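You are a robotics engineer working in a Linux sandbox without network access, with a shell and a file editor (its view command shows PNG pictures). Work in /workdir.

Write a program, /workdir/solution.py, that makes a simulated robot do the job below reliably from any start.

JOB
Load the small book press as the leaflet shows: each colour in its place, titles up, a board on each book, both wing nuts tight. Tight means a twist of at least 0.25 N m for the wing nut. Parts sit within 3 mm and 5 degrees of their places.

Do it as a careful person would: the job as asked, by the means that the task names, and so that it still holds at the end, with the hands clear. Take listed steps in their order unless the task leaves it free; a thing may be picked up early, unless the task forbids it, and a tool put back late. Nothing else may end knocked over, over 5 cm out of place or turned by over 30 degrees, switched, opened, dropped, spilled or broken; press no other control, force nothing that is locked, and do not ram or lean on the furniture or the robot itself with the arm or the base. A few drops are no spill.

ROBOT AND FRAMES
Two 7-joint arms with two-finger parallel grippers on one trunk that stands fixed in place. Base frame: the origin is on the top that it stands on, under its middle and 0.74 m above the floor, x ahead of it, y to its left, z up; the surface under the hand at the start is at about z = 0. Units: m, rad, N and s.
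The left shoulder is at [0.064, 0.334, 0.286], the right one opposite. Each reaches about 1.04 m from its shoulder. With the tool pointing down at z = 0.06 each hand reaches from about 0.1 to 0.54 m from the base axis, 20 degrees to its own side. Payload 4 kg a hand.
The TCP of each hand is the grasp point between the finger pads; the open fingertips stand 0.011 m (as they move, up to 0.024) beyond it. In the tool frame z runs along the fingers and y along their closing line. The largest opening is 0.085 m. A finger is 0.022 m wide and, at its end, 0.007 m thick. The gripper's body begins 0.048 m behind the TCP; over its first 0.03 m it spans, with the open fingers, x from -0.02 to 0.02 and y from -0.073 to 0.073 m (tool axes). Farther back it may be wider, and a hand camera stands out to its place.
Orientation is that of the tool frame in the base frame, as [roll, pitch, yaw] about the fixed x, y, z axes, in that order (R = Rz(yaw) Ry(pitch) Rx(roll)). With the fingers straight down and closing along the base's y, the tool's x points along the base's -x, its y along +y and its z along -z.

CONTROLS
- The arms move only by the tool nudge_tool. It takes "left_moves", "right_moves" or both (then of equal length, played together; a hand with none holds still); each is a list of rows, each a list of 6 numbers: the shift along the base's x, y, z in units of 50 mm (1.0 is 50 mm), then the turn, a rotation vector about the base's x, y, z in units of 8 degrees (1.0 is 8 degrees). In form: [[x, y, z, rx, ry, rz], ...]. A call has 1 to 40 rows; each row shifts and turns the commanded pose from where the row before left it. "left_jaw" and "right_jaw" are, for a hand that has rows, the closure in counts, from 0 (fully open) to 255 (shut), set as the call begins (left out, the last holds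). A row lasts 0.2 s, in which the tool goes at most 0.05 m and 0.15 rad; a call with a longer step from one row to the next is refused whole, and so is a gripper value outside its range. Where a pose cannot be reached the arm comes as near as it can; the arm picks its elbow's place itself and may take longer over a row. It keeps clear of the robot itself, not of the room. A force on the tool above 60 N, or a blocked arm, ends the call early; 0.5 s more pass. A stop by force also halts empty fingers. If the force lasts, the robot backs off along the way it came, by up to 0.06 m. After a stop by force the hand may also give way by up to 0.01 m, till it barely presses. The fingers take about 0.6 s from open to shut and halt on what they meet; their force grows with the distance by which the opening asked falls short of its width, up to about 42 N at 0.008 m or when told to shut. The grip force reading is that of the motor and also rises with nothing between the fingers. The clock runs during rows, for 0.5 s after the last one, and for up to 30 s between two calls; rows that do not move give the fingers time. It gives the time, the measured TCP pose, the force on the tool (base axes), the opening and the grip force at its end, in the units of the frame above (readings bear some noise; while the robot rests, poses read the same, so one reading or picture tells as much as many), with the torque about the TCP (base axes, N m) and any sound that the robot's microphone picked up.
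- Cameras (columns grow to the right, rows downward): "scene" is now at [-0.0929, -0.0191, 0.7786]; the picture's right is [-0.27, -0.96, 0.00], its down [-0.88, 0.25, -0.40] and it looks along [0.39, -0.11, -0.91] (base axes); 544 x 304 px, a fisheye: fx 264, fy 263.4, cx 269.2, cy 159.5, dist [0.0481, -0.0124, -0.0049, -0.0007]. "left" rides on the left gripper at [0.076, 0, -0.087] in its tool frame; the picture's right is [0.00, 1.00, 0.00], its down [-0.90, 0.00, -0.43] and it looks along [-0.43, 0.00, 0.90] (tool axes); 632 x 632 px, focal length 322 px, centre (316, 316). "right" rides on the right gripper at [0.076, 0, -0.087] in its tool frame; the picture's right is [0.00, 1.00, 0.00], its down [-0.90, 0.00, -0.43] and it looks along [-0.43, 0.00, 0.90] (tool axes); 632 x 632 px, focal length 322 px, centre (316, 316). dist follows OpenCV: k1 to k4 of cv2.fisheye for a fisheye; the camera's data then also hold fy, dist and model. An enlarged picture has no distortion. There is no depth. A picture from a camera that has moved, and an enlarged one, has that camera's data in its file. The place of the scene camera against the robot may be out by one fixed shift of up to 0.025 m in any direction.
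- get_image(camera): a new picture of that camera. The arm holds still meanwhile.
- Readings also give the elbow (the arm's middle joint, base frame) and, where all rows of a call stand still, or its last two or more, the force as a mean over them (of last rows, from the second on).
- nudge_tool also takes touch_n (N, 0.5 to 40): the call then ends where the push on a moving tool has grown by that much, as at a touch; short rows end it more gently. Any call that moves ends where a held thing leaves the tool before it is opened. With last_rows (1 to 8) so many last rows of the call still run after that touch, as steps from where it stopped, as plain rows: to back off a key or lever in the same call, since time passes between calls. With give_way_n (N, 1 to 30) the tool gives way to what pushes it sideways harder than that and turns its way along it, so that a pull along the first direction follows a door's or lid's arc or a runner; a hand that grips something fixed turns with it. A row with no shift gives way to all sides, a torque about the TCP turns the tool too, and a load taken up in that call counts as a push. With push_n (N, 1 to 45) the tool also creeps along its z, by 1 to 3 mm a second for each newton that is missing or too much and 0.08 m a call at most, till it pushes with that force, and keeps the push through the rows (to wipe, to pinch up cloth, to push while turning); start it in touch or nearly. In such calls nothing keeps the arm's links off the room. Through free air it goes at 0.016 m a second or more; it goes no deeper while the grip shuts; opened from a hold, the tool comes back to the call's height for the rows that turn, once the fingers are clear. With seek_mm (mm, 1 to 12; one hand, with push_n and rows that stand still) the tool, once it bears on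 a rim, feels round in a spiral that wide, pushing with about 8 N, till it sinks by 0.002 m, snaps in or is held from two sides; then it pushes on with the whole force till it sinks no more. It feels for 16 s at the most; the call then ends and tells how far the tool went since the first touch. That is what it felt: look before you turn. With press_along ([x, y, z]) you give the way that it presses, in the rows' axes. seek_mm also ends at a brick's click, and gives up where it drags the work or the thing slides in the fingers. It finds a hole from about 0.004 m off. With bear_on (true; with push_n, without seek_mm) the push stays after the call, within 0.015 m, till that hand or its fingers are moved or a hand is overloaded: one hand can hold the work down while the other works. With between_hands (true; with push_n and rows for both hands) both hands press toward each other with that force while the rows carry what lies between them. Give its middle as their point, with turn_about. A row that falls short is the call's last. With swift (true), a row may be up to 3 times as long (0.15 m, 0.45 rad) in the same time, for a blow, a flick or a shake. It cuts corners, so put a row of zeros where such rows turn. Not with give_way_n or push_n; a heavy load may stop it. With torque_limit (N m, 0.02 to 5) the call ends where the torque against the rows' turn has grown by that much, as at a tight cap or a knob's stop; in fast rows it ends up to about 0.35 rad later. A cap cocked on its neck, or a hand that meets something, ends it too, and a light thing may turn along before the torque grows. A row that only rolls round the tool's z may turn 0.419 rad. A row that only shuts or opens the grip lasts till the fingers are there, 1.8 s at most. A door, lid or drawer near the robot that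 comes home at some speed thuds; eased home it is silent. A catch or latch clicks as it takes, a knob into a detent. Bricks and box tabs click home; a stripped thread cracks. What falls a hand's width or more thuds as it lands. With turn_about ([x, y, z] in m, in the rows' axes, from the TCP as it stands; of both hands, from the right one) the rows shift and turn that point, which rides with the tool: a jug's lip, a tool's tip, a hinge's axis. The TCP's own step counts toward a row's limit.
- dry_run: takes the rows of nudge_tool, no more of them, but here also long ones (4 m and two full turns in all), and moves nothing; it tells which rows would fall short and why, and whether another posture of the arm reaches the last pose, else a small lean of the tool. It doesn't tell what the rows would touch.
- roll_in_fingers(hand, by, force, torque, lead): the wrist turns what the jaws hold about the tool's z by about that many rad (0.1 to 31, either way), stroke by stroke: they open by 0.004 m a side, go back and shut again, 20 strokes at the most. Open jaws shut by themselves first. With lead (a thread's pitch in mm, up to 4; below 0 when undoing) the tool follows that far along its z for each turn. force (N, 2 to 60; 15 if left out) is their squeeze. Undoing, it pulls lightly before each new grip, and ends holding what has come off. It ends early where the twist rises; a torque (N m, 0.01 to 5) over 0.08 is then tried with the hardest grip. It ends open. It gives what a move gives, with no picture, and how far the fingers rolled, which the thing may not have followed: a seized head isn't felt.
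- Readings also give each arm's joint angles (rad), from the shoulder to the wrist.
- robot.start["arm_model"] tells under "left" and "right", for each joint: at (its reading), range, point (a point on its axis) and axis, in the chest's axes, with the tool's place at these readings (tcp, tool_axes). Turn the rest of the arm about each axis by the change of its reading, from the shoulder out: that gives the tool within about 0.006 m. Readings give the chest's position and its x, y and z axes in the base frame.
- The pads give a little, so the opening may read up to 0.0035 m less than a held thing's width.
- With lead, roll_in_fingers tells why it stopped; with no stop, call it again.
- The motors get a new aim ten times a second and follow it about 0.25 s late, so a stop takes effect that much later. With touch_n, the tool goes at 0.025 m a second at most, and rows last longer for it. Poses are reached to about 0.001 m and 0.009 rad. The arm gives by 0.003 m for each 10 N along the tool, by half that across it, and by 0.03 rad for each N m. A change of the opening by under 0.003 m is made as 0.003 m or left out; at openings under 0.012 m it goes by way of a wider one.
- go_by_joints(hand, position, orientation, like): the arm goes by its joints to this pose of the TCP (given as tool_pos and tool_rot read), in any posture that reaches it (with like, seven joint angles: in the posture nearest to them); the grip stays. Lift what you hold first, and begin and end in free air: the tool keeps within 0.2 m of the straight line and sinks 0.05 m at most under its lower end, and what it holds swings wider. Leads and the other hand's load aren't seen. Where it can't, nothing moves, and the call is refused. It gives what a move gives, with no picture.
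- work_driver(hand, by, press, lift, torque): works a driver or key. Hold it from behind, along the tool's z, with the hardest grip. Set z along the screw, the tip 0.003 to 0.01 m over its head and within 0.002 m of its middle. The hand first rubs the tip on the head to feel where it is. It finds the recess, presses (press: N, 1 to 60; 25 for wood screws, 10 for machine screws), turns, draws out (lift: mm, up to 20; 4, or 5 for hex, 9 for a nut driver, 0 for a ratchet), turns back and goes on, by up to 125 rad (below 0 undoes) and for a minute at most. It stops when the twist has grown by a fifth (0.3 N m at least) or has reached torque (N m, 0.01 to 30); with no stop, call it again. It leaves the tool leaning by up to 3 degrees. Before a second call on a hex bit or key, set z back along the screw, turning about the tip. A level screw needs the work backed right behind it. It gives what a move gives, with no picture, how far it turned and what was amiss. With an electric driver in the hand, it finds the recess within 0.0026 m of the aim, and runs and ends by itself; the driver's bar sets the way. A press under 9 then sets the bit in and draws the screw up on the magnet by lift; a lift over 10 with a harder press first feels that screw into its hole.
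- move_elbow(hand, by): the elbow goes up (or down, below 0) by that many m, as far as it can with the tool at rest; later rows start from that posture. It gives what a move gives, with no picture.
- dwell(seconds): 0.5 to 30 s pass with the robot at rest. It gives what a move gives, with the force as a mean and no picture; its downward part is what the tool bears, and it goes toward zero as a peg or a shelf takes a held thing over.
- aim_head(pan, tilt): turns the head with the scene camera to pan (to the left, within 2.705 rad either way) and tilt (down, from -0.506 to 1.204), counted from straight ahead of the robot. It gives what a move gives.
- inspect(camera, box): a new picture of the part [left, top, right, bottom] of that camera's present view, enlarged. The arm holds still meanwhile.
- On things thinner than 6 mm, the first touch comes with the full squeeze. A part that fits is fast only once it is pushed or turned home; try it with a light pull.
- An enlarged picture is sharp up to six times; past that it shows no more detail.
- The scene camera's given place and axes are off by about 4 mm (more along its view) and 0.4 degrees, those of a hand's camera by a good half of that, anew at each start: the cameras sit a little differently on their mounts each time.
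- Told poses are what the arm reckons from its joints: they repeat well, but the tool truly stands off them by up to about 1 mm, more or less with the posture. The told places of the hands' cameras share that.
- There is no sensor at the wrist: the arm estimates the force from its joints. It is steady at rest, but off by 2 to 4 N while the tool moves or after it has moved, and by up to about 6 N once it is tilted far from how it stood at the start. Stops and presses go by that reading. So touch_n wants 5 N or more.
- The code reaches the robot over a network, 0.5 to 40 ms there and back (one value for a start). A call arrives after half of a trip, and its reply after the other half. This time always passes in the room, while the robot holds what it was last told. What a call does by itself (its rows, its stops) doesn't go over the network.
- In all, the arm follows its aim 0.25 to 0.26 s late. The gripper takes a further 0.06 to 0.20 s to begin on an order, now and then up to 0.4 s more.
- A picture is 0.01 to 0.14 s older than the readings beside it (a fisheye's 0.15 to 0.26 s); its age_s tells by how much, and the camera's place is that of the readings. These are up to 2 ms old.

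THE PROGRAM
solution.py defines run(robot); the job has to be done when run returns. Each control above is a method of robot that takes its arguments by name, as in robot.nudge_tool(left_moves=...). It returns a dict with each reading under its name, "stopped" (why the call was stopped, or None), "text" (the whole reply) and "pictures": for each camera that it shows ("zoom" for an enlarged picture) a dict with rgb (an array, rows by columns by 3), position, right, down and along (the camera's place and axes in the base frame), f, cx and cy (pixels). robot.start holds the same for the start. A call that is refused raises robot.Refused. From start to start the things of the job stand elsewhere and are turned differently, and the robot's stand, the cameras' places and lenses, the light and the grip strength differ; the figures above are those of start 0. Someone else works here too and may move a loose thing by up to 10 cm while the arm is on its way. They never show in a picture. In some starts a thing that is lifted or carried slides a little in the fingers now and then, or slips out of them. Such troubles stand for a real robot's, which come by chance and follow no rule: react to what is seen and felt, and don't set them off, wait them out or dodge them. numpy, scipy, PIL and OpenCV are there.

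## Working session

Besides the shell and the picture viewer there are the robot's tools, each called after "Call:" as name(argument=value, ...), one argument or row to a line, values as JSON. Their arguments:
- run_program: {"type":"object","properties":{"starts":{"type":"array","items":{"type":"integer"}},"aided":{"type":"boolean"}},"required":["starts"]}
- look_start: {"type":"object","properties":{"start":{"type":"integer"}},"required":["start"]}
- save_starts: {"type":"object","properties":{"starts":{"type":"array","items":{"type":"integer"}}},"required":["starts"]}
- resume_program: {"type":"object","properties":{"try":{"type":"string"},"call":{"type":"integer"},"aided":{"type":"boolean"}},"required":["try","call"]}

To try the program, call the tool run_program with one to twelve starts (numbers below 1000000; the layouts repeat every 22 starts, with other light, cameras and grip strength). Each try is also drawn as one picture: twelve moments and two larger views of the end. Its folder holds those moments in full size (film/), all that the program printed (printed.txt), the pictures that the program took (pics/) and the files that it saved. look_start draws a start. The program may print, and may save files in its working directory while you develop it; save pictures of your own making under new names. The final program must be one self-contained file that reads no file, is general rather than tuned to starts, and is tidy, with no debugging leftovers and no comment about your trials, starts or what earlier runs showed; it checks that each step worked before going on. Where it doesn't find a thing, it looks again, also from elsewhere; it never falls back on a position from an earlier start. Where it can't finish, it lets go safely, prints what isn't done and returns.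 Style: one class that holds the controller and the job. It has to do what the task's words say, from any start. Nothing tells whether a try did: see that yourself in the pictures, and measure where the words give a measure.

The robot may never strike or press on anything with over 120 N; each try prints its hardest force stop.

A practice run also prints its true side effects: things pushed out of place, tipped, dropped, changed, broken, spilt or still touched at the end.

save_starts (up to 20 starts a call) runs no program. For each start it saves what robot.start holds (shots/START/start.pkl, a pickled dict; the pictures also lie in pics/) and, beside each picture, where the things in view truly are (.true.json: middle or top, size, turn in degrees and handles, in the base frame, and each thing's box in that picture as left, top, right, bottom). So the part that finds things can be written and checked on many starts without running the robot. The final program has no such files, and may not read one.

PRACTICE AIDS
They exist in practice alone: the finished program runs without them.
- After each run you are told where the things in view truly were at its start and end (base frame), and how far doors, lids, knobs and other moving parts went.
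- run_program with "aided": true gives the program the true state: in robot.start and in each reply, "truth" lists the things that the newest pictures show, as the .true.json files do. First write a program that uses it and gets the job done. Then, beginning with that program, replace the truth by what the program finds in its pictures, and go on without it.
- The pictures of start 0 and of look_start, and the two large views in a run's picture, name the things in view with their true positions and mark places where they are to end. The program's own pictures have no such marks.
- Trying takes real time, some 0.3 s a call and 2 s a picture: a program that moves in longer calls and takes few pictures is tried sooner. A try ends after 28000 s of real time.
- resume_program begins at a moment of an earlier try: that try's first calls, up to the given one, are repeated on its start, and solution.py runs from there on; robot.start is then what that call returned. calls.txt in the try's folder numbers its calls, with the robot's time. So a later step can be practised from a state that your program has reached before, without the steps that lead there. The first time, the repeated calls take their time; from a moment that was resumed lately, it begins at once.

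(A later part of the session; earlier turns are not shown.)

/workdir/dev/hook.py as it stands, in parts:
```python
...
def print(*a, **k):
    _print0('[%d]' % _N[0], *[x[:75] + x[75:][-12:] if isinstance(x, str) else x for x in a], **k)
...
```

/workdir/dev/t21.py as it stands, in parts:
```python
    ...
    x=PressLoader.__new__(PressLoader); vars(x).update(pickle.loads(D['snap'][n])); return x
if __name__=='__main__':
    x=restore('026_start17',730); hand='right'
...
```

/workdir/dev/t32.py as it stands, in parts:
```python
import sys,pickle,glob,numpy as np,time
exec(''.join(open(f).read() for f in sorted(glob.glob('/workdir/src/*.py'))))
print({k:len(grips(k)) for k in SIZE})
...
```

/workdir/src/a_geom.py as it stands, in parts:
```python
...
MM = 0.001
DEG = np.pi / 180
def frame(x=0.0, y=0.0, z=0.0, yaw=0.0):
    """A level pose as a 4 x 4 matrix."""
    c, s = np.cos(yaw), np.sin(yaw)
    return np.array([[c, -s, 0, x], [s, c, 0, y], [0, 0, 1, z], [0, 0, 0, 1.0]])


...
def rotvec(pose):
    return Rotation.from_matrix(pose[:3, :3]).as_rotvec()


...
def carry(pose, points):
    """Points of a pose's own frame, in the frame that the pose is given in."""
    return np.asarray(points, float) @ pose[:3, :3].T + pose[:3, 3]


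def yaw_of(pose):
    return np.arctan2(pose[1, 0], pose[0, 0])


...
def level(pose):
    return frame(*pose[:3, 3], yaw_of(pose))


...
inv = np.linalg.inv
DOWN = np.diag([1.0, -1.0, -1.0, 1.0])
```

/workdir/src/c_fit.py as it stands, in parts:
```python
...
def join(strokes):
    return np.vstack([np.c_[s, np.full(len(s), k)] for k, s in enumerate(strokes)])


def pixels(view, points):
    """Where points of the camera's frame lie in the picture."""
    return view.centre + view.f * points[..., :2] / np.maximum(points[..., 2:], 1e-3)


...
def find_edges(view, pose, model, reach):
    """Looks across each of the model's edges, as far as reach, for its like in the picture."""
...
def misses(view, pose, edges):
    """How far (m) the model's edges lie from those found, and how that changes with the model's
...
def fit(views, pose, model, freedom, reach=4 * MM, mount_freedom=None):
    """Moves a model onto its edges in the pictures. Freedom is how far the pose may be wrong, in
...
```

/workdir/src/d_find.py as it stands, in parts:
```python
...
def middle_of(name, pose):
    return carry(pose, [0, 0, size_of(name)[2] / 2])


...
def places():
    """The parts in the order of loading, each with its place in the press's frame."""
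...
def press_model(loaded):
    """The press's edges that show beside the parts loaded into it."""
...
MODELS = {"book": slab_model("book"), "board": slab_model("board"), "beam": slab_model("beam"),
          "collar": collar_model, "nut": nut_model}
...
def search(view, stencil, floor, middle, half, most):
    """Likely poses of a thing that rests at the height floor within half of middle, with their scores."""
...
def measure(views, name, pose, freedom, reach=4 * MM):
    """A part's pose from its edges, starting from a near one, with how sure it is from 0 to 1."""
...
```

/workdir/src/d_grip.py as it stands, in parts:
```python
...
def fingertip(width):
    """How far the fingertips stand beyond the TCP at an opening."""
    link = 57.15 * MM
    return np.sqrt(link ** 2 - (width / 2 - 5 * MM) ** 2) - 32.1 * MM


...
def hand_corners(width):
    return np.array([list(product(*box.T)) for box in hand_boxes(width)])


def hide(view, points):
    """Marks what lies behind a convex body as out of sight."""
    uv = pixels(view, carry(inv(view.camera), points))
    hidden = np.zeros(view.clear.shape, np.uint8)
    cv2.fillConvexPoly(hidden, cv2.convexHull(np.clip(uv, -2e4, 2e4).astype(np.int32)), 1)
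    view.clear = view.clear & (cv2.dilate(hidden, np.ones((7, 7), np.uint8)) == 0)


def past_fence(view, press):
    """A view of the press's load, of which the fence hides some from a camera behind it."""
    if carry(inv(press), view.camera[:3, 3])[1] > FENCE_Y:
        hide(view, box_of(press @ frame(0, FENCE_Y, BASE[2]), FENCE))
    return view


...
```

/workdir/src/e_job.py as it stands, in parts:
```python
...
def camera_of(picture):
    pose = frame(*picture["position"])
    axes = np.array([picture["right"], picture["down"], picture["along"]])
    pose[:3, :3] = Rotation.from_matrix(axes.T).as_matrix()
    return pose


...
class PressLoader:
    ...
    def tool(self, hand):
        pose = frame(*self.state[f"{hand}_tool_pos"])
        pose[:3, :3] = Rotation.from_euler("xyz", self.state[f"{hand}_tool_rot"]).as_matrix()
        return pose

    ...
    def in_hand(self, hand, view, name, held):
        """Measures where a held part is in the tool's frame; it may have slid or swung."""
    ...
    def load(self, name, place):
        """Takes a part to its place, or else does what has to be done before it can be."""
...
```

```bash
cd /workdir && ls shots | head -3; f=$(ls shots/*/pics/*scene.true.json shots/*/*scene.true.json 2>/dev/null | head -1); head -c 900 $f; echo; grep -n -E "inspect|get_image" runs/039_start55/calls.txt | awk '{printf "%s:%s:%s ", $1,$2,substr($4,1,3)}' | sed 's/[0-9]*:\([0-9]*:[0-9.]*:[a-z]*\)/\1/g' | fold -w 200; cat dev/rep.py | head -40
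```

```text
0
1
10
{"time_s": 0.0, "things": [{"name": "small book press", "centre": [0.363, -0.128, 0.066], "size": [0.24, 0.11, 0.132], "yaw": -91.0, "tilt": 0, "foot_top_z": [0.0, 0.132], "box": [224, 96, 299, 147]}, {"name": "miniature book", "centre": [0.37, 0.17, 0.011], "size": [0.052, 0.072, 0.014], "yaw": -88.0, "tilt": 0, "foot_top_z": [0.004, 0.018], "box": [169, 133, 187, 156]}, {"name": "pressing board", "centre": [0.272, -0.328, 0.009], "size": [0.056, 0.074, 0.009], "yaw": -92.0, "tilt": 0, "foot_top_z": [0.004, 0.013], "box": [313, 122, 335, 145]}, {"name": "miniature book", "centre": [0.272, 0.252, 0.011], "size": [0.052, 0.072, 0.014], "yaw": -93.0, "tilt": 0, "foot_top_z": [0.004, 0.018], "box": [150, 164, 167, 188]}, {"name": "pressing board", "centre": [0.272, -0.41, 0.009], "size": [0.056, 0.074, 0.009], "yaw": -89.0, "tilt": 0, "foot_top_z": [0.004, 0.013], "box": [334, 116, 357, 139
3:13.1:get 6:21.7:ins 8:25.3:ins 10:29.0:ins 12:32.5:ins 16:42.3:ins 18:45.8:ins 20:49.5:ins 22:53.0:ins 24:59.1:get 25:60.3:get 26:61.4:ins 27:61.4:ins 28:61.5:ins 29:61.5:ins 30:61.6:ins 31:61.6:ins
 32:61.6:ins 33:61.8:ins 34:61.9:ins 35:62.4:ins 36:62.4:ins 37:62.5:ins 38:62.6:ins 39:62.6:ins 40:62.7:ins 41:62.7:ins 42:62.8:ins 47:76.2:ins 50:81.5:ins 53:88.6:get 56:95.9:ins 61:101.8:ins 66:112
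.7:ins 69:118.0:ins 72:125.3:get 75:132.8:ins 80:138.1:ins 86:149.8:ins 89:155.2:ins 92:162.2:get 95:168.9:ins 102:177.0:ins 107:188.6:ins 110:193.9:ins 113:201.2:get 116:208.1:ins 121:213.6:ins 127:2
31.6:ins 130:236.9:ins 133:244.1:get 136:250.3:ins 141:255.8:ins 146:266.7:ins 149:272.0:ins 152:278.9:get 155:285.2:ins 162:293.3:ins 168:305.5:ins 171:310.8:ins 174:318.1:get 177:324.0:ins 184:331.9
:ins 189:343.0:ins 192:348.3:ins 195:355.6:get 198:361.5:ins 203:367.4:ins 209:382.3:ins 212:387.9:ins 216:394.7:ins 218:399.7:ins 220:404.6:ins 222:414.0:ins 224:418.8:ins 226:426.6:ins 228:431.3:ins
 230:436.0:ins 235:450.9:ins 238:456.3:ins 241:463.8:get 244:469.1:ins 249:474.6:ins 254:484.6:ins 257:490.3:ins 260:497.7:get 263:503.6:ins 268:509.3:ins 275:523.6:ins 278:528.9:ins 281:536.0:get 284
:540.9:ins 289:546.2:ins 294:556.5:ins 297:561.8:ins 300:569.0:get 303:574.1:ins 308:579.8:ins 313:592.5:ins 316:597.8:ins 321:607.2:get 322:607.3:ins 340:638.8:ins 346:651.6:ins 349:656.9:ins 354:665
.4:ins 366:680.0:ins 371:689.9:ins 374:695.1:ins 379:703.2:ins 391:717.6:ins 396:726.3:ins 399:731.6:ins 404:740.5:ins 455:845.0:ins 458:850.3:ins 463:857.2:ins 514:960.5:ins 560:1054.9:ins 600:1132.7
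:ins 658:1192.3:ins 687:1224.3:ins 720:1258.9:ins """rep.py RUN [call numbers]: overlays of the fits made on those pictures; without numbers lists the calls"""
import sys,pickle,glob,numpy as np,cv2
np.set_printoptions(suppress=True,precision=1)
from PIL import Image,ImageDraw
run=glob.glob('/workdir/runs/'+sys.argv[1]+'*')[0]
D=pickle.load(open(run+'/log.pkl','rb'))
args=sys.argv[2:]
if args and args[0]=='l':
    a,b=int(args[1]),int(args[2])
    for n,name,k,r in D['log']:
        if not a<=n<=b: continue
        if name=='nudge_tool' and isinstance(r,dict):
            h='left' if 'left_moves' in k else 'right'; m=np.array(k[h+'_moves']); t=m.sum(0)
            print(n,h[0],len(m),'d',np.round(t[:3]*50,1),np.round(t[3:]*8,1),{x:y for x,y in k.items() if 'moves' not in x},'->',np.round(np.array(r[h+'_tool_pos'])*1000,1),np.round(np.degrees(r[h+'_tool_rot']),1),'w%.1f'%(r[h+'_grip_width']*1000),'F',r[h+'_contact_force'],'T',r[h+'_wrist_torque'],r['stopped'] or '')
        else: print(n,name,k if len(str(k))<200 else '',r if isinstance(r,str) else '')
    sys.exit()
size=632; cols=2
if args[0].startswith('c'): cols=int(args[0][1:]); size=min(632,1500//cols); args=args[1:]
ims=[]
PN=[e[0] for e in D['log'] if e[1] in('inspect','get_image')]; PF=sorted((f for f in glob.glob(run+'/pics/*.png') if '/000_' not in f),key=lambda f:int(f.split('/')[-1].split('_')[0]))
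if len(PN)!=len(PF): print('picture count differs',len(PN),len(PF)); PF=PF[-len(PN):]
for n in map(int,args):
    if n not in PN: print('no picture',n); continue
    f=[PF[PN.index(n)]]
    im=np.array(Image.open(f[0]).convert('RGB')); txt=str(n)
    F=[x for x in D['fits'] if x['n']==n]
    if F:
        c=np.unpackbits(F[-1]['clear'])[:im.shape[0]*im.shape[1]].reshape(im.shape[:2])
        cs,_=cv2.findContours(1-c,cv2.RETR_LIST,cv2.CHAIN_APPROX_NONE); cv2.drawContours(im,cs,-1,(255,120,0),1)
    for x in F:
        for p,m,w in zip(x['uv'],x['miss'],x['weight']):
            cv2.circle(im,tuple(np.rint(p).astype(int).tolist()),1,(0,255,0) if w>0 and abs(m)<0.0004 else (255,0,255),-1)
        txt+=' %s %.2f'%(x['model'][:6],x['support'])
    i=Image.fromarray(im).resize((size,size*im.shape[0]//im.shape[1]),Image.LANCZOS); ImageDraw.Draw(i).text((3,3),txt[:90],fill=(255,255,0)); ims.append(i)
W=Image.new('RGB',(size*min(cols,len(ims)),size*((len(ims)+cols-1)//cols)))
for k,i in enumerate(ims): W.paste(i,((k%cols)*size,(k//cols)*size))
W.save('/workdir/dev/m.png')
```

```bash
cd /workdir && cp solution.py old/final_0500.py && cat > solution.py <<'E'
import numpy as np
def run(robot):
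    r = robot.get_image(camera="scene")
    T = r["truth"]
    T = T["things"] if isinstance(T, dict) and "things" in T else T
    print(str(T)[:200])
E
echo ok
```

```text
ok
```

Call:
resume_program(
  try="039_start55",
  call=308,
  aided=true,
)

```text
start 55: the program ran to its end; ended at 580 s after 1 calls; force stops 0; side effects: none; picture: runs/040_start55/film.png
truly, at the start (base frame, m): small book press middle [0.339, -0.132, 0.066], turned 28.0 degrees; miniature book middle [0.349, 0.156, 0.011], turned -87.0 degrees; pressing board middle [0.253, -0.31, 0.009], turned -95.0 degrees; miniature book middle [0.25, 0.237, 0.011], turned -92.0 degrees; pressing board middle [0.249, -0.392, 0.009], turned -92.0 degrees; miniature book middle [0.252, 0.073, 0.011], turned -88.0 degrees; pressing board middle [0.245, -0.474, 0.009], turned -90.0 degrees; miniature book middle [0.35, 0.074, 0.011], turned -87.0 degrees; pressing board middle [0.351, -0.315, 0.009], turned -95.0 degrees; miniature book middle [0.251, 0.155, 0.011], turned -92.0 degrees; pressing board middle [0.347, -0.397, 0.009], turned -92.0 degrees; miniature book middle [0.348, 0.238, 0.011], turned -88.0 degrees; pressing board middle [0.343, -0.479, 0.009], turned -90.0 degrees; press beam middle [0.43, -0.401, 0.013], turned -93.0 degrees; steel collar middle [0.429, 0.182, 0.009], turned -89.0 degrees; steel collar middle [0.429, 0.132, 0.009], turned -89.0 degrees
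truly, at the end (base frame, m): small book press middle [0.339, -0.132, 0.066], turned 28.0 degrees; miniature book middle [0.302, -0.152, 0.029], turned 28.0 degrees; pressing board middle [0.374, -0.109, 0.086], turned 28.0 degrees; pressing board middle [0.302, -0.151, 0.086], turned 28.0 degrees; miniature book middle [0.302, -0.151, 0.052], turned 27.0 degrees; pressing board middle [0.302, -0.152, 0.04], turned 28.0 degrees; miniature book middle [0.377, -0.112, 0.052], turned 27.0 degrees; pressing board middle [0.376, -0.112, 0.04], turned 27.0 degrees; miniature book middle [0.302, -0.151, 0.075], turned 27.0 degrees; pressing board middle [0.376, -0.112, 0.063], turned 28.0 degrees; miniature book middle [0.376, -0.112, 0.075], turned 27.0 degrees; pressing board middle [0.302, -0.152, 0.063], turned 28.0 degrees; press beam middle [0.43, -0.401, 0.013], turned -93.0 degrees; steel collar middle [0.429, 0.182, 0.009], turned -89.0 degrees; steel collar middle [0.429, 0.132, 0.009], turned -89.0 degrees; wing nut middle [0.428, 0.242, 0.016], turned -89.0 degrees
[{'name': 'small book press', 'centre': [0.339, -0.132, 0.066], 'size': [0.24, 0.11, 0.132], 'yaw': 28.0, 'tilt': 0, 'foot_top_z': [0.0, 0.132]}, {'name': 'miniature book', 'centre': [0.302, -0.152, 0
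```

```bash
cd /workdir && cp old/final_0500.py solution.py && cat > dev/pics.py <<'E'
"""helpers: pictures of a run without hook, by call number"""
import glob,json,re,numpy as np,cv2
from PIL import Image
def piclist(run):
    run=glob.glob('/workdir/runs/'+run+'*')[0]
    PN=[int(l.split()[0]) for l in open(run+'/calls.txt') if re.search('inspect|get_image',l)]
    PF=sorted((f for f in glob.glob(run+'/pics/*.png') if '/000_' not in f),key=lambda f:int(f.split('/')[-1].split('_')[0]))
    assert len(PN)==len(PF),(len(PN),len(PF))
    return dict(zip(PN,PF))
def montage(ims,cols=3,size=500,out='/workdir/dev/m.png'):
    W=Image.new('RGB',(size*min(cols,len(ims)),size*((len(ims)+cols-1)//cols)))
    for k,i in enumerate(ims): W.paste(Image.fromarray(np.asarray(i).astype(np.uint8)).resize((size,size),Image.LANCZOS),((k%cols)*size,(k//cols)*size))
    W.save(out)
E
python - <<'E'
import sys; sys.path.insert(0,'dev')
from pics import *
P=piclist('039_start55')
montage([np.array(Image.open(P[n]).convert('RGB')) for n in (294,297,300,303,308,289)])
print(open(P[308].replace('.png','.json')).read())
E
```

```text
{"position": [0.3215, -0.0098, 0.2527], "right": [0.8818, 0.4715, -0.0075], "down": [0.3923, -0.7245, 0.5667], "along": [0.2618, -0.5027, -0.8238], "f": 546.6, "cx": 409.4, "cy": 414.5, "age_s": 0.035}
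```

View /workdir/dev/m.png

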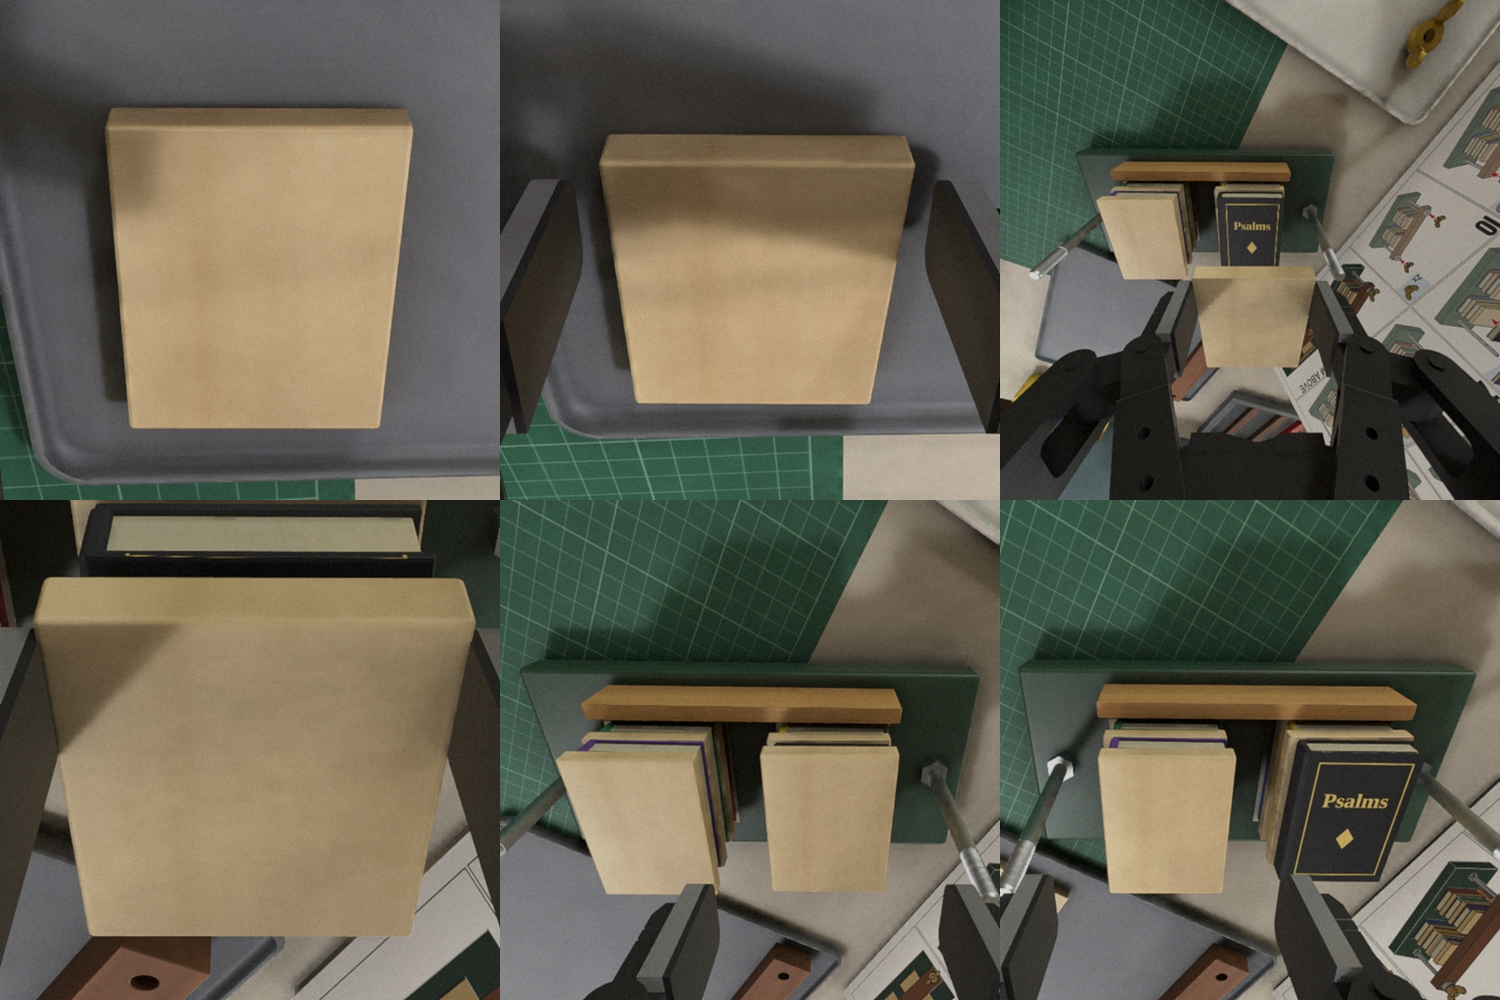

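```bash
cd /workdir && cat > dev/t40.py <<'E'
import sys; sys.path.insert(0,'dev'); sys.path.insert(0,'.')
from pics import *
exec(''.join(open(f).read() for f in sorted(glob.glob('/workdir/src/*.py'))))
np.set_printoptions(suppress=True,precision=2,linewidth=200)
RUN='039_start55'; P=piclist(RUN); R=glob.glob('/workdir/runs/'+RUN)[0]
def pic(f):
    j=json.load(open(f.replace('.png','.json'))); j['rgb']=np.array(Image.open(f).convert('RGB')); return j
lens=pic(R+'/pics/000_right.png')
MOUNT=np.eye(4); MOUNT[:3,3]=[0.076,0,-0.087]; MOUNT[:3,:3]=Rotation.from_matrix(np.array([[0,1,0],[-0.9,0,-0.43],[-0.43,0,0.9]]).T).as_matrix()
def view(n,mend=np.eye(4),width=0.085):
    p=pic(P[n]); cam=camera_of(p)
    v=SimpleNamespace(image=p['rgb'].astype(np.float32),camera=cam@mend,f=p['f'],centre=np.array([p['cx'],p['cy']])-0.5,clear=np.ones(p['rgb'].shape[:2],bool),blurred={},cast=np.zeros(2,np.float32))
    v.tool=cam@inv(MOUNT)
    for box in hand_corners(width)[:-2]: hide(v,carry(v.tool,box))
    return v
def overlay(v,items):
    im=v.image.astype(np.uint8).copy()
    for pose,model in items:
        e=find_edges(v,pose,model,0.7*MM); uv=pixels(v,carry(inv(v.camera)@pose,e.points)); m=misses(v,pose,e)[0]
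        for p,mm,w in zip(uv,m,e.weight): cv2.circle(im,tuple(np.rint(p).astype(int).tolist()),1,(0,255,0) if w>0 and abs(mm)<0.0004 else (255,0,255),-1)
    return im
press=frame(0.339,-0.132,0,28*DEG)
f=fit([view(n) for n in (16,18,20,22)],press,patches_model,[0.01,0.01,0.001,0.002,0.002,0.1],6*MM,mount_freedom=[0.002]*3+[0.003]*3)
mend=f.mend; press=level(f.pose); print('press',press[:3,3]*1e3,yaw_of(press)/DEG,f.support,'mend',mend[:3,3]*1e3,rotvec(mend)/DEG)
PL=list(places())
def err(a,b):
    e=inv(a)@b; return np.r_[e[:3,3]*1e3,rotvec(e)/DEG]
if __name__=='__main__':
    ims=[]
    for n,k,w in((300,11,.056),(308,12,.064),(281,10,.056),(289,11,.064)):
        v=view(n,mend,w)
        fp=fit([v],press,press_model(PL[:k]),[0.008,0.008,0.0007,0.002,0.002,0.06],4*MM)
        print(n,'press',err(press,fp.pose),round(fp.support,2))
        items=[(fp.pose,press_model(PL[:k]))]
        if w>.06:
            past_fence(v,fp.pose)
            m=measure([v],'board',fp.pose@PL[k-1][1],[0.005,0.005,0.001,0.005,0.005,0.1]); print('  board',err(fp.pose@PL[k-1][1],m.pose),round(m.support,2), m.pose[:3,3]*1e3)
            items.append((m.pose,MODELS['board']))
        ims.append(overlay(v,items))
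    montage(ims,2,750)
E
python dev/t40.py
```

```text
press [ 339.14 -131.34    0.6 ] 27.460264727969857 1.0 mend [-1.18 -0.32  2.61] [ 0.08 -0.05  0.01]
300 press [-0.28  0.53 -0.06 -0.    0.01  0.21] 0.92
308 press [-0.27  0.12  0.05 -0.04  0.01 -0.08] 0.83
  board [-0.24  0.33 -0.14  0.02  0.01  0.78] 0.65 [ 375.76 -111.81   82.5 ]
281 press [-0.7   0.05 -0.28 -0.    0.01  0.42] 0.92
289 press [-0.16 -0.15 -0.42 -0.    0.02  0.21] 0.91
  board [0.51 0.53 0.22 0.04 0.01 0.19] 0.84 [ 302.1  -150.33   82.41]
```

View /workdir/dev/m.png

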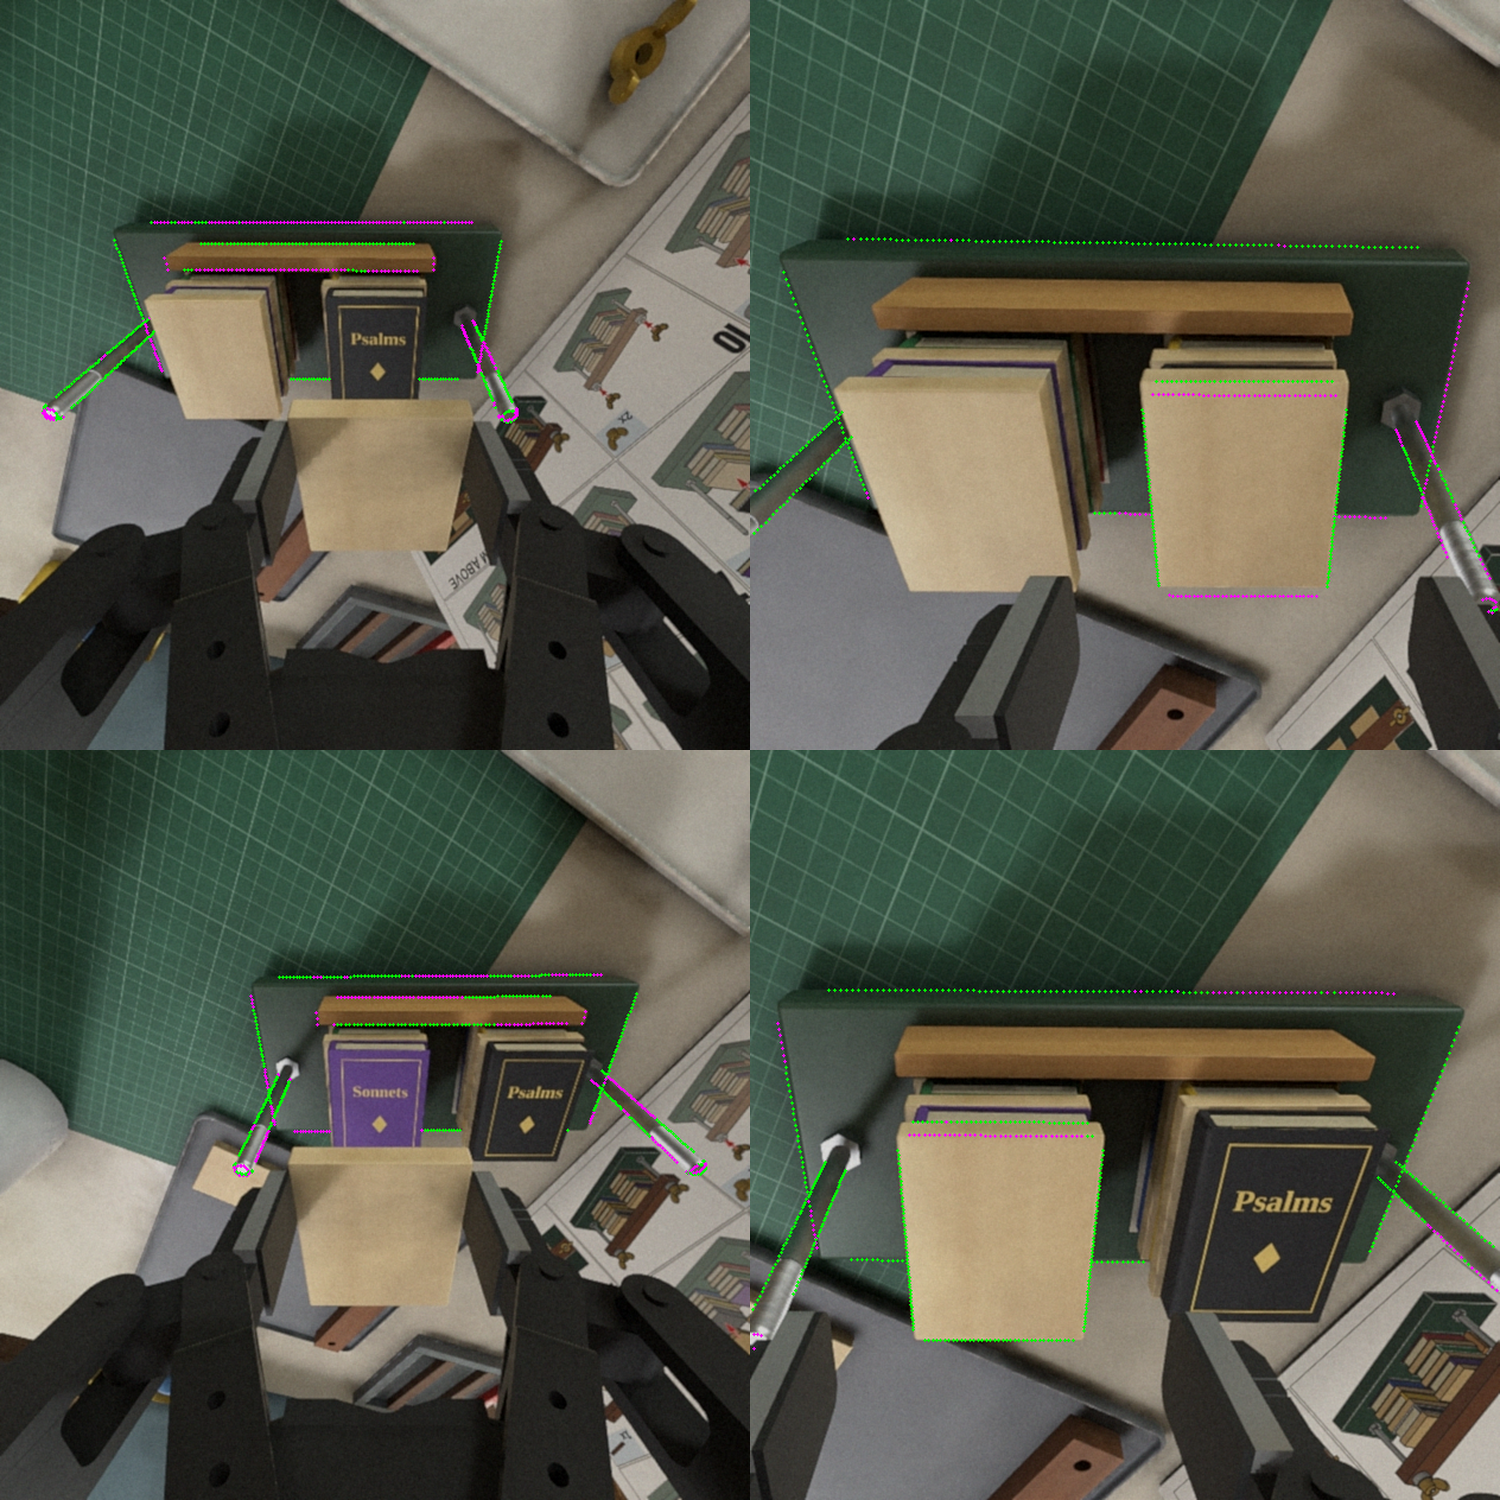

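```bash
cd /workdir && cat > dev/t41.py <<'E'
exec(open('dev/t40.py').read().split("if __name__")[0])
ims=[]
for a,b,c in ((297,300,303),(278,281,284)):
    v=view(a,mend,0.066)
    g=v.tool@frame(z=fingertip(0.056)+1.8*MM)@DOWN
    best=max((measure([v],'board',level(g)@frame(x*MM,0,0,np.pi/2),[0.005,0.005,0.001,0.007,0.007,0.1]) for x in range(-20,21,4)),key=lambda m:m.support)
    held=inv(v.tool)@best.pose; print(a,round(best.support,2),held[:3,3]*1e3,best.pose[:3,3]*1e3); ims.append(overlay(v,[(best.pose,MODELS['board'])]))
    held=frame(y=-middle_of('board',held)[1])@held; h0=held
    for n in (b,c):
        v=view(n,mend,0.055); tool=v.tool; closing=np.abs(held[1,:2])
        freedom=np.r_[0.005-0.002*closing,0.002,0.012+0.04*closing,0.03]
        f=fit([v],tool@held,MODELS['board'],freedom,3*MM); held=inv(tool)@f.pose
        print(n,round(f.support,2),held[:3,3]*1e3,err(h0,held),'vs place',err(press@PL[11 if a>290 else 10][1],f.pose)); ims.append(overlay(v,[(f.pose,MODELS['board'])]))
montage(ims,3,500)
E
python dev/t41.py; sed -n 297,309p runs/039_start55/calls.txt
```

```text
press [ 339.14 -131.34    0.6 ] 27.460264727969857 1.0 mend [-1.18 -0.32  2.61] [ 0.08 -0.05  0.01]
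297 0.85 [-20.08   0.52  26.26] [ 252.95 -309.86    4.54]
300 0.71 [-19.93   0.88  26.29] [-0.88 -0.16 -0.06 -0.64 -0.02  0.33] vs place [   2.64   -0.5    84.69   -0.36    1.08 -179.7 ]
303 0.64 [-19.6    0.95  26.1 ] [-0.94 -0.5   0.09 -1.08  0.06  0.25] vs place [   0.41    3.52    9.89    0.03   -0.76 -179.87]
278 0.89 [-18.34  -0.67  24.64] [ 251.07 -390.56    7.14]
281 0.99 [-19.75   0.5   27.29] [-0.52  1.78 -2.41  0.19  0.02 -0.29] vs place [  1.08   1.72  83.83   0.57  -0.07 179.89]
284 0.99 [-20.24   0.33  27.9 ] [-0.35  2.36 -2.94  0.52  0.2  -0.23] vs place [  -0.13   -0.4     4.73    0.08    0.03 -179.6 ]
297 561.8 s inspect
298 563.3 s nudge_tool
299 569.0 s nudge_tool
300 569.0 s get_image
301 570.2 s nudge_tool
302 574.1 s nudge_tool
303 574.1 s inspect
304 575.2 s nudge_tool
305 576.9 s nudge_tool
306 578.2 s nudge_tool
307 579.8 s nudge_tool
308 579.8 s inspect
309 580.0 s dry_run
```

View /workdir/dev/m.png

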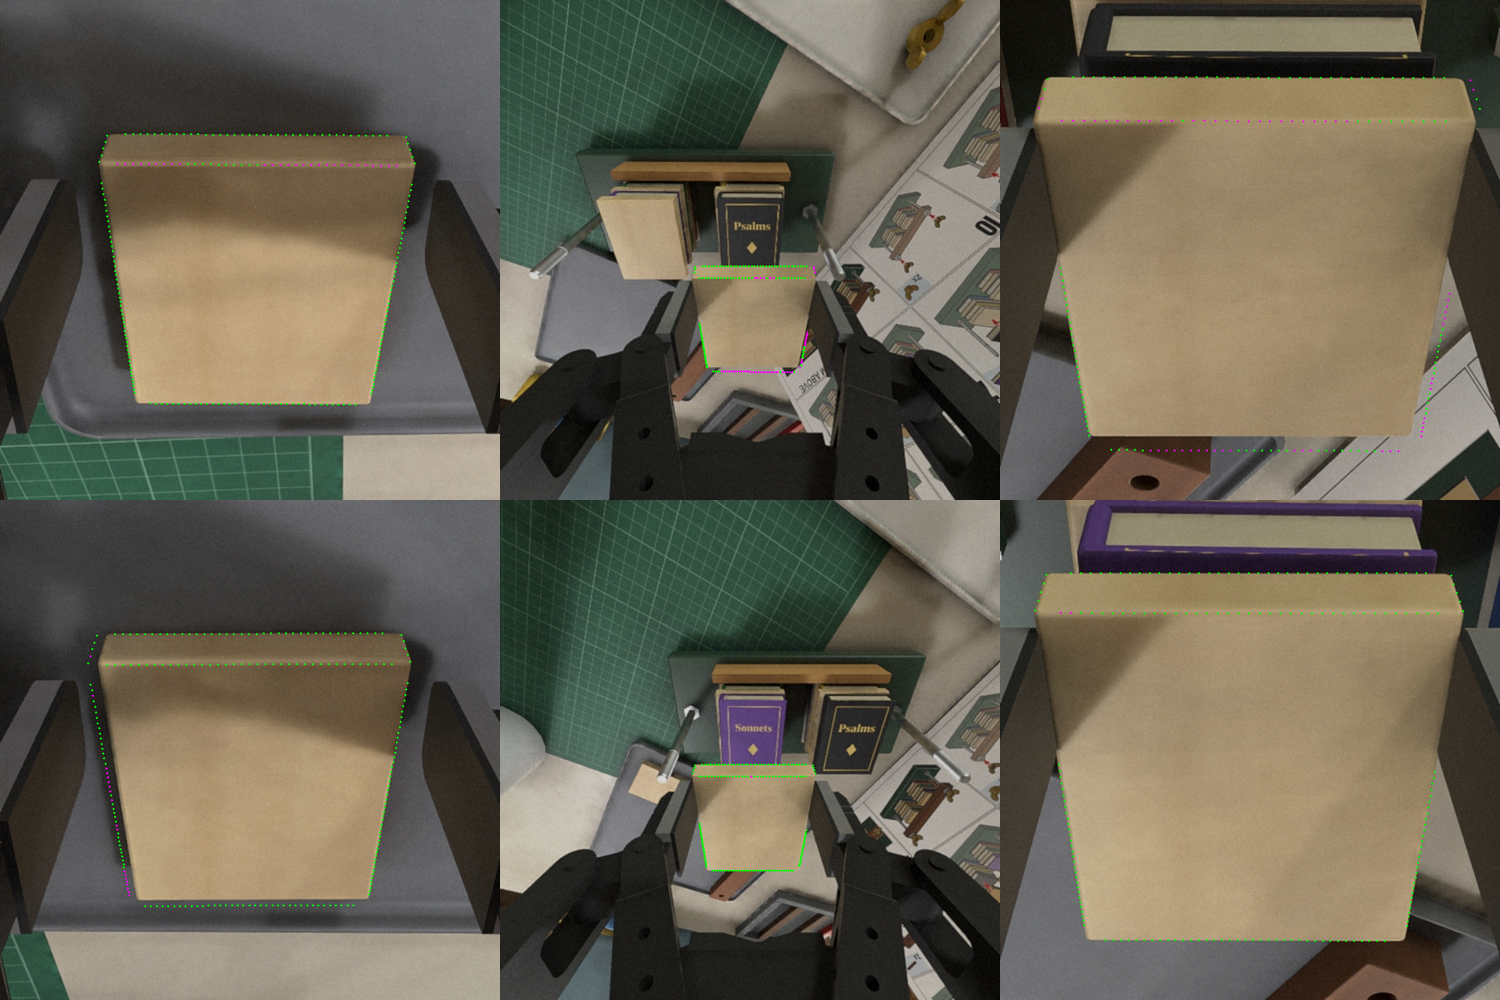

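```bash
cd /workdir && cat > dev/t41.py <<'E'
exec(open('dev/t40.py').read().split("if __name__")[0])
ims=[]
class Fake(PressLoader):
    def __init__(s,v,w): s.v=v; s.w=w
    def tool(s,h): return s.v.tool
    def width(s,h): return s.w
for a,b,c in ((297,300,303),):
    v=view(a,mend,0.066)
    g=v.tool@frame(z=fingertip(0.056)+1.8*MM)@DOWN
    best=max((measure([v],'board',level(g)@frame(x*MM,0,0,np.pi/2),[0.005,0.005,0.001,0.007,0.007,0.1]) for x in range(-20,21,4)),key=lambda m:m.support)
    held=inv(v.tool)@best.pose; print(a,round(best.support,2),held[:3,3]*1e3,best.pose[:3,3]*1e3); ims.append(overlay(v,[(best.pose,MODELS['board'])]))
    held=frame(y=-middle_of('board',held)[1])@held; h0=held
    for n in (b,c):
        v=view(n,mend,0.055); tool=v.tool
        held=Fake(v,0.055).in_hand('right',v,'board',held); v=view(n,mend,0.055)
        f=fit([v],tool@held,MODELS['board'],[1e-6]*6,0.7*MM)
        print(n,round(f.support,2),held[:3,3]*1e3,err(h0,held),'vs place',err(press@PL[11 if a>290 else 10][1],f.pose)); ims.append(overlay(v,[(f.pose,MODELS['board'])]))
        f=fit([v],tool@held,MODELS['board'],[0.01]*3+[0.2]*3,2*MM)
        print('  free',round(f.support,2),err(h0,inv(tool)@f.pose),'vs place',err(press@PL[11][1],f.pose),'doubt',f.doubt*1e3)
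    ims.append(overlay(v,[(f.pose,MODELS['board'])]))
for n in (297,300,303,308,284,289): print(n,err(press@PL[11 if n>290 else 10][1],view(n).tool@DOWN))
montage(ims,2,750)
E
python dev/t41.py
```

```text
press [ 339.14 -131.34    0.6 ] 27.460264727969857 1.0 mend [-1.18 -0.32  2.61] [ 0.08 -0.05  0.01]
297 0.85 [-20.08   0.52  26.26] [ 252.95 -309.86    4.54]
300 0.71 [-19.93   0.88  26.29] [-0.88 -0.16 -0.06 -0.64 -0.02  0.33] vs place [   2.64   -0.5    84.69   -0.36    1.08 -179.7 ]
  free 0.72 [-0.68 -0.05 -0.33 -0.77  0.35  0.77] vs place [   2.44   -0.61   84.42    0.23    1.3  -179.26] doubt [ 0.27  0.94  0.8  14.8  21.34 13.45]
303 0.62 [-19.6    0.95  26.1 ] [-0.94 -0.5   0.09 -1.08  0.06  0.25] vs place [   0.41    3.52    9.89    0.03   -0.76 -179.87]
  free 0.61 [-0.62  0.25 -0.54 -0.51  0.88  0.85] vs place [   0.1     2.75    9.28    1.3    -1.65 -179.25] doubt [0.13 0.46 0.43 6.34 9.26 5.15]
297 [-180.69 -130.73  -54.75    2.26    7.53  -32.07]
300 [  1.77  22.81 108.04  -5.91   6.37  90.13]
303 [-0.54 27.14 32.43 -7.3   7.52 89.96]
308 [-1.12 27.32 96.04 -6.77  7.37 90.51]
284 [-0.68 23.44 29.62 -6.17  6.1  90.35]
289 [-0.5  24.3  92.79 -5.71  6.1  90.37]
```

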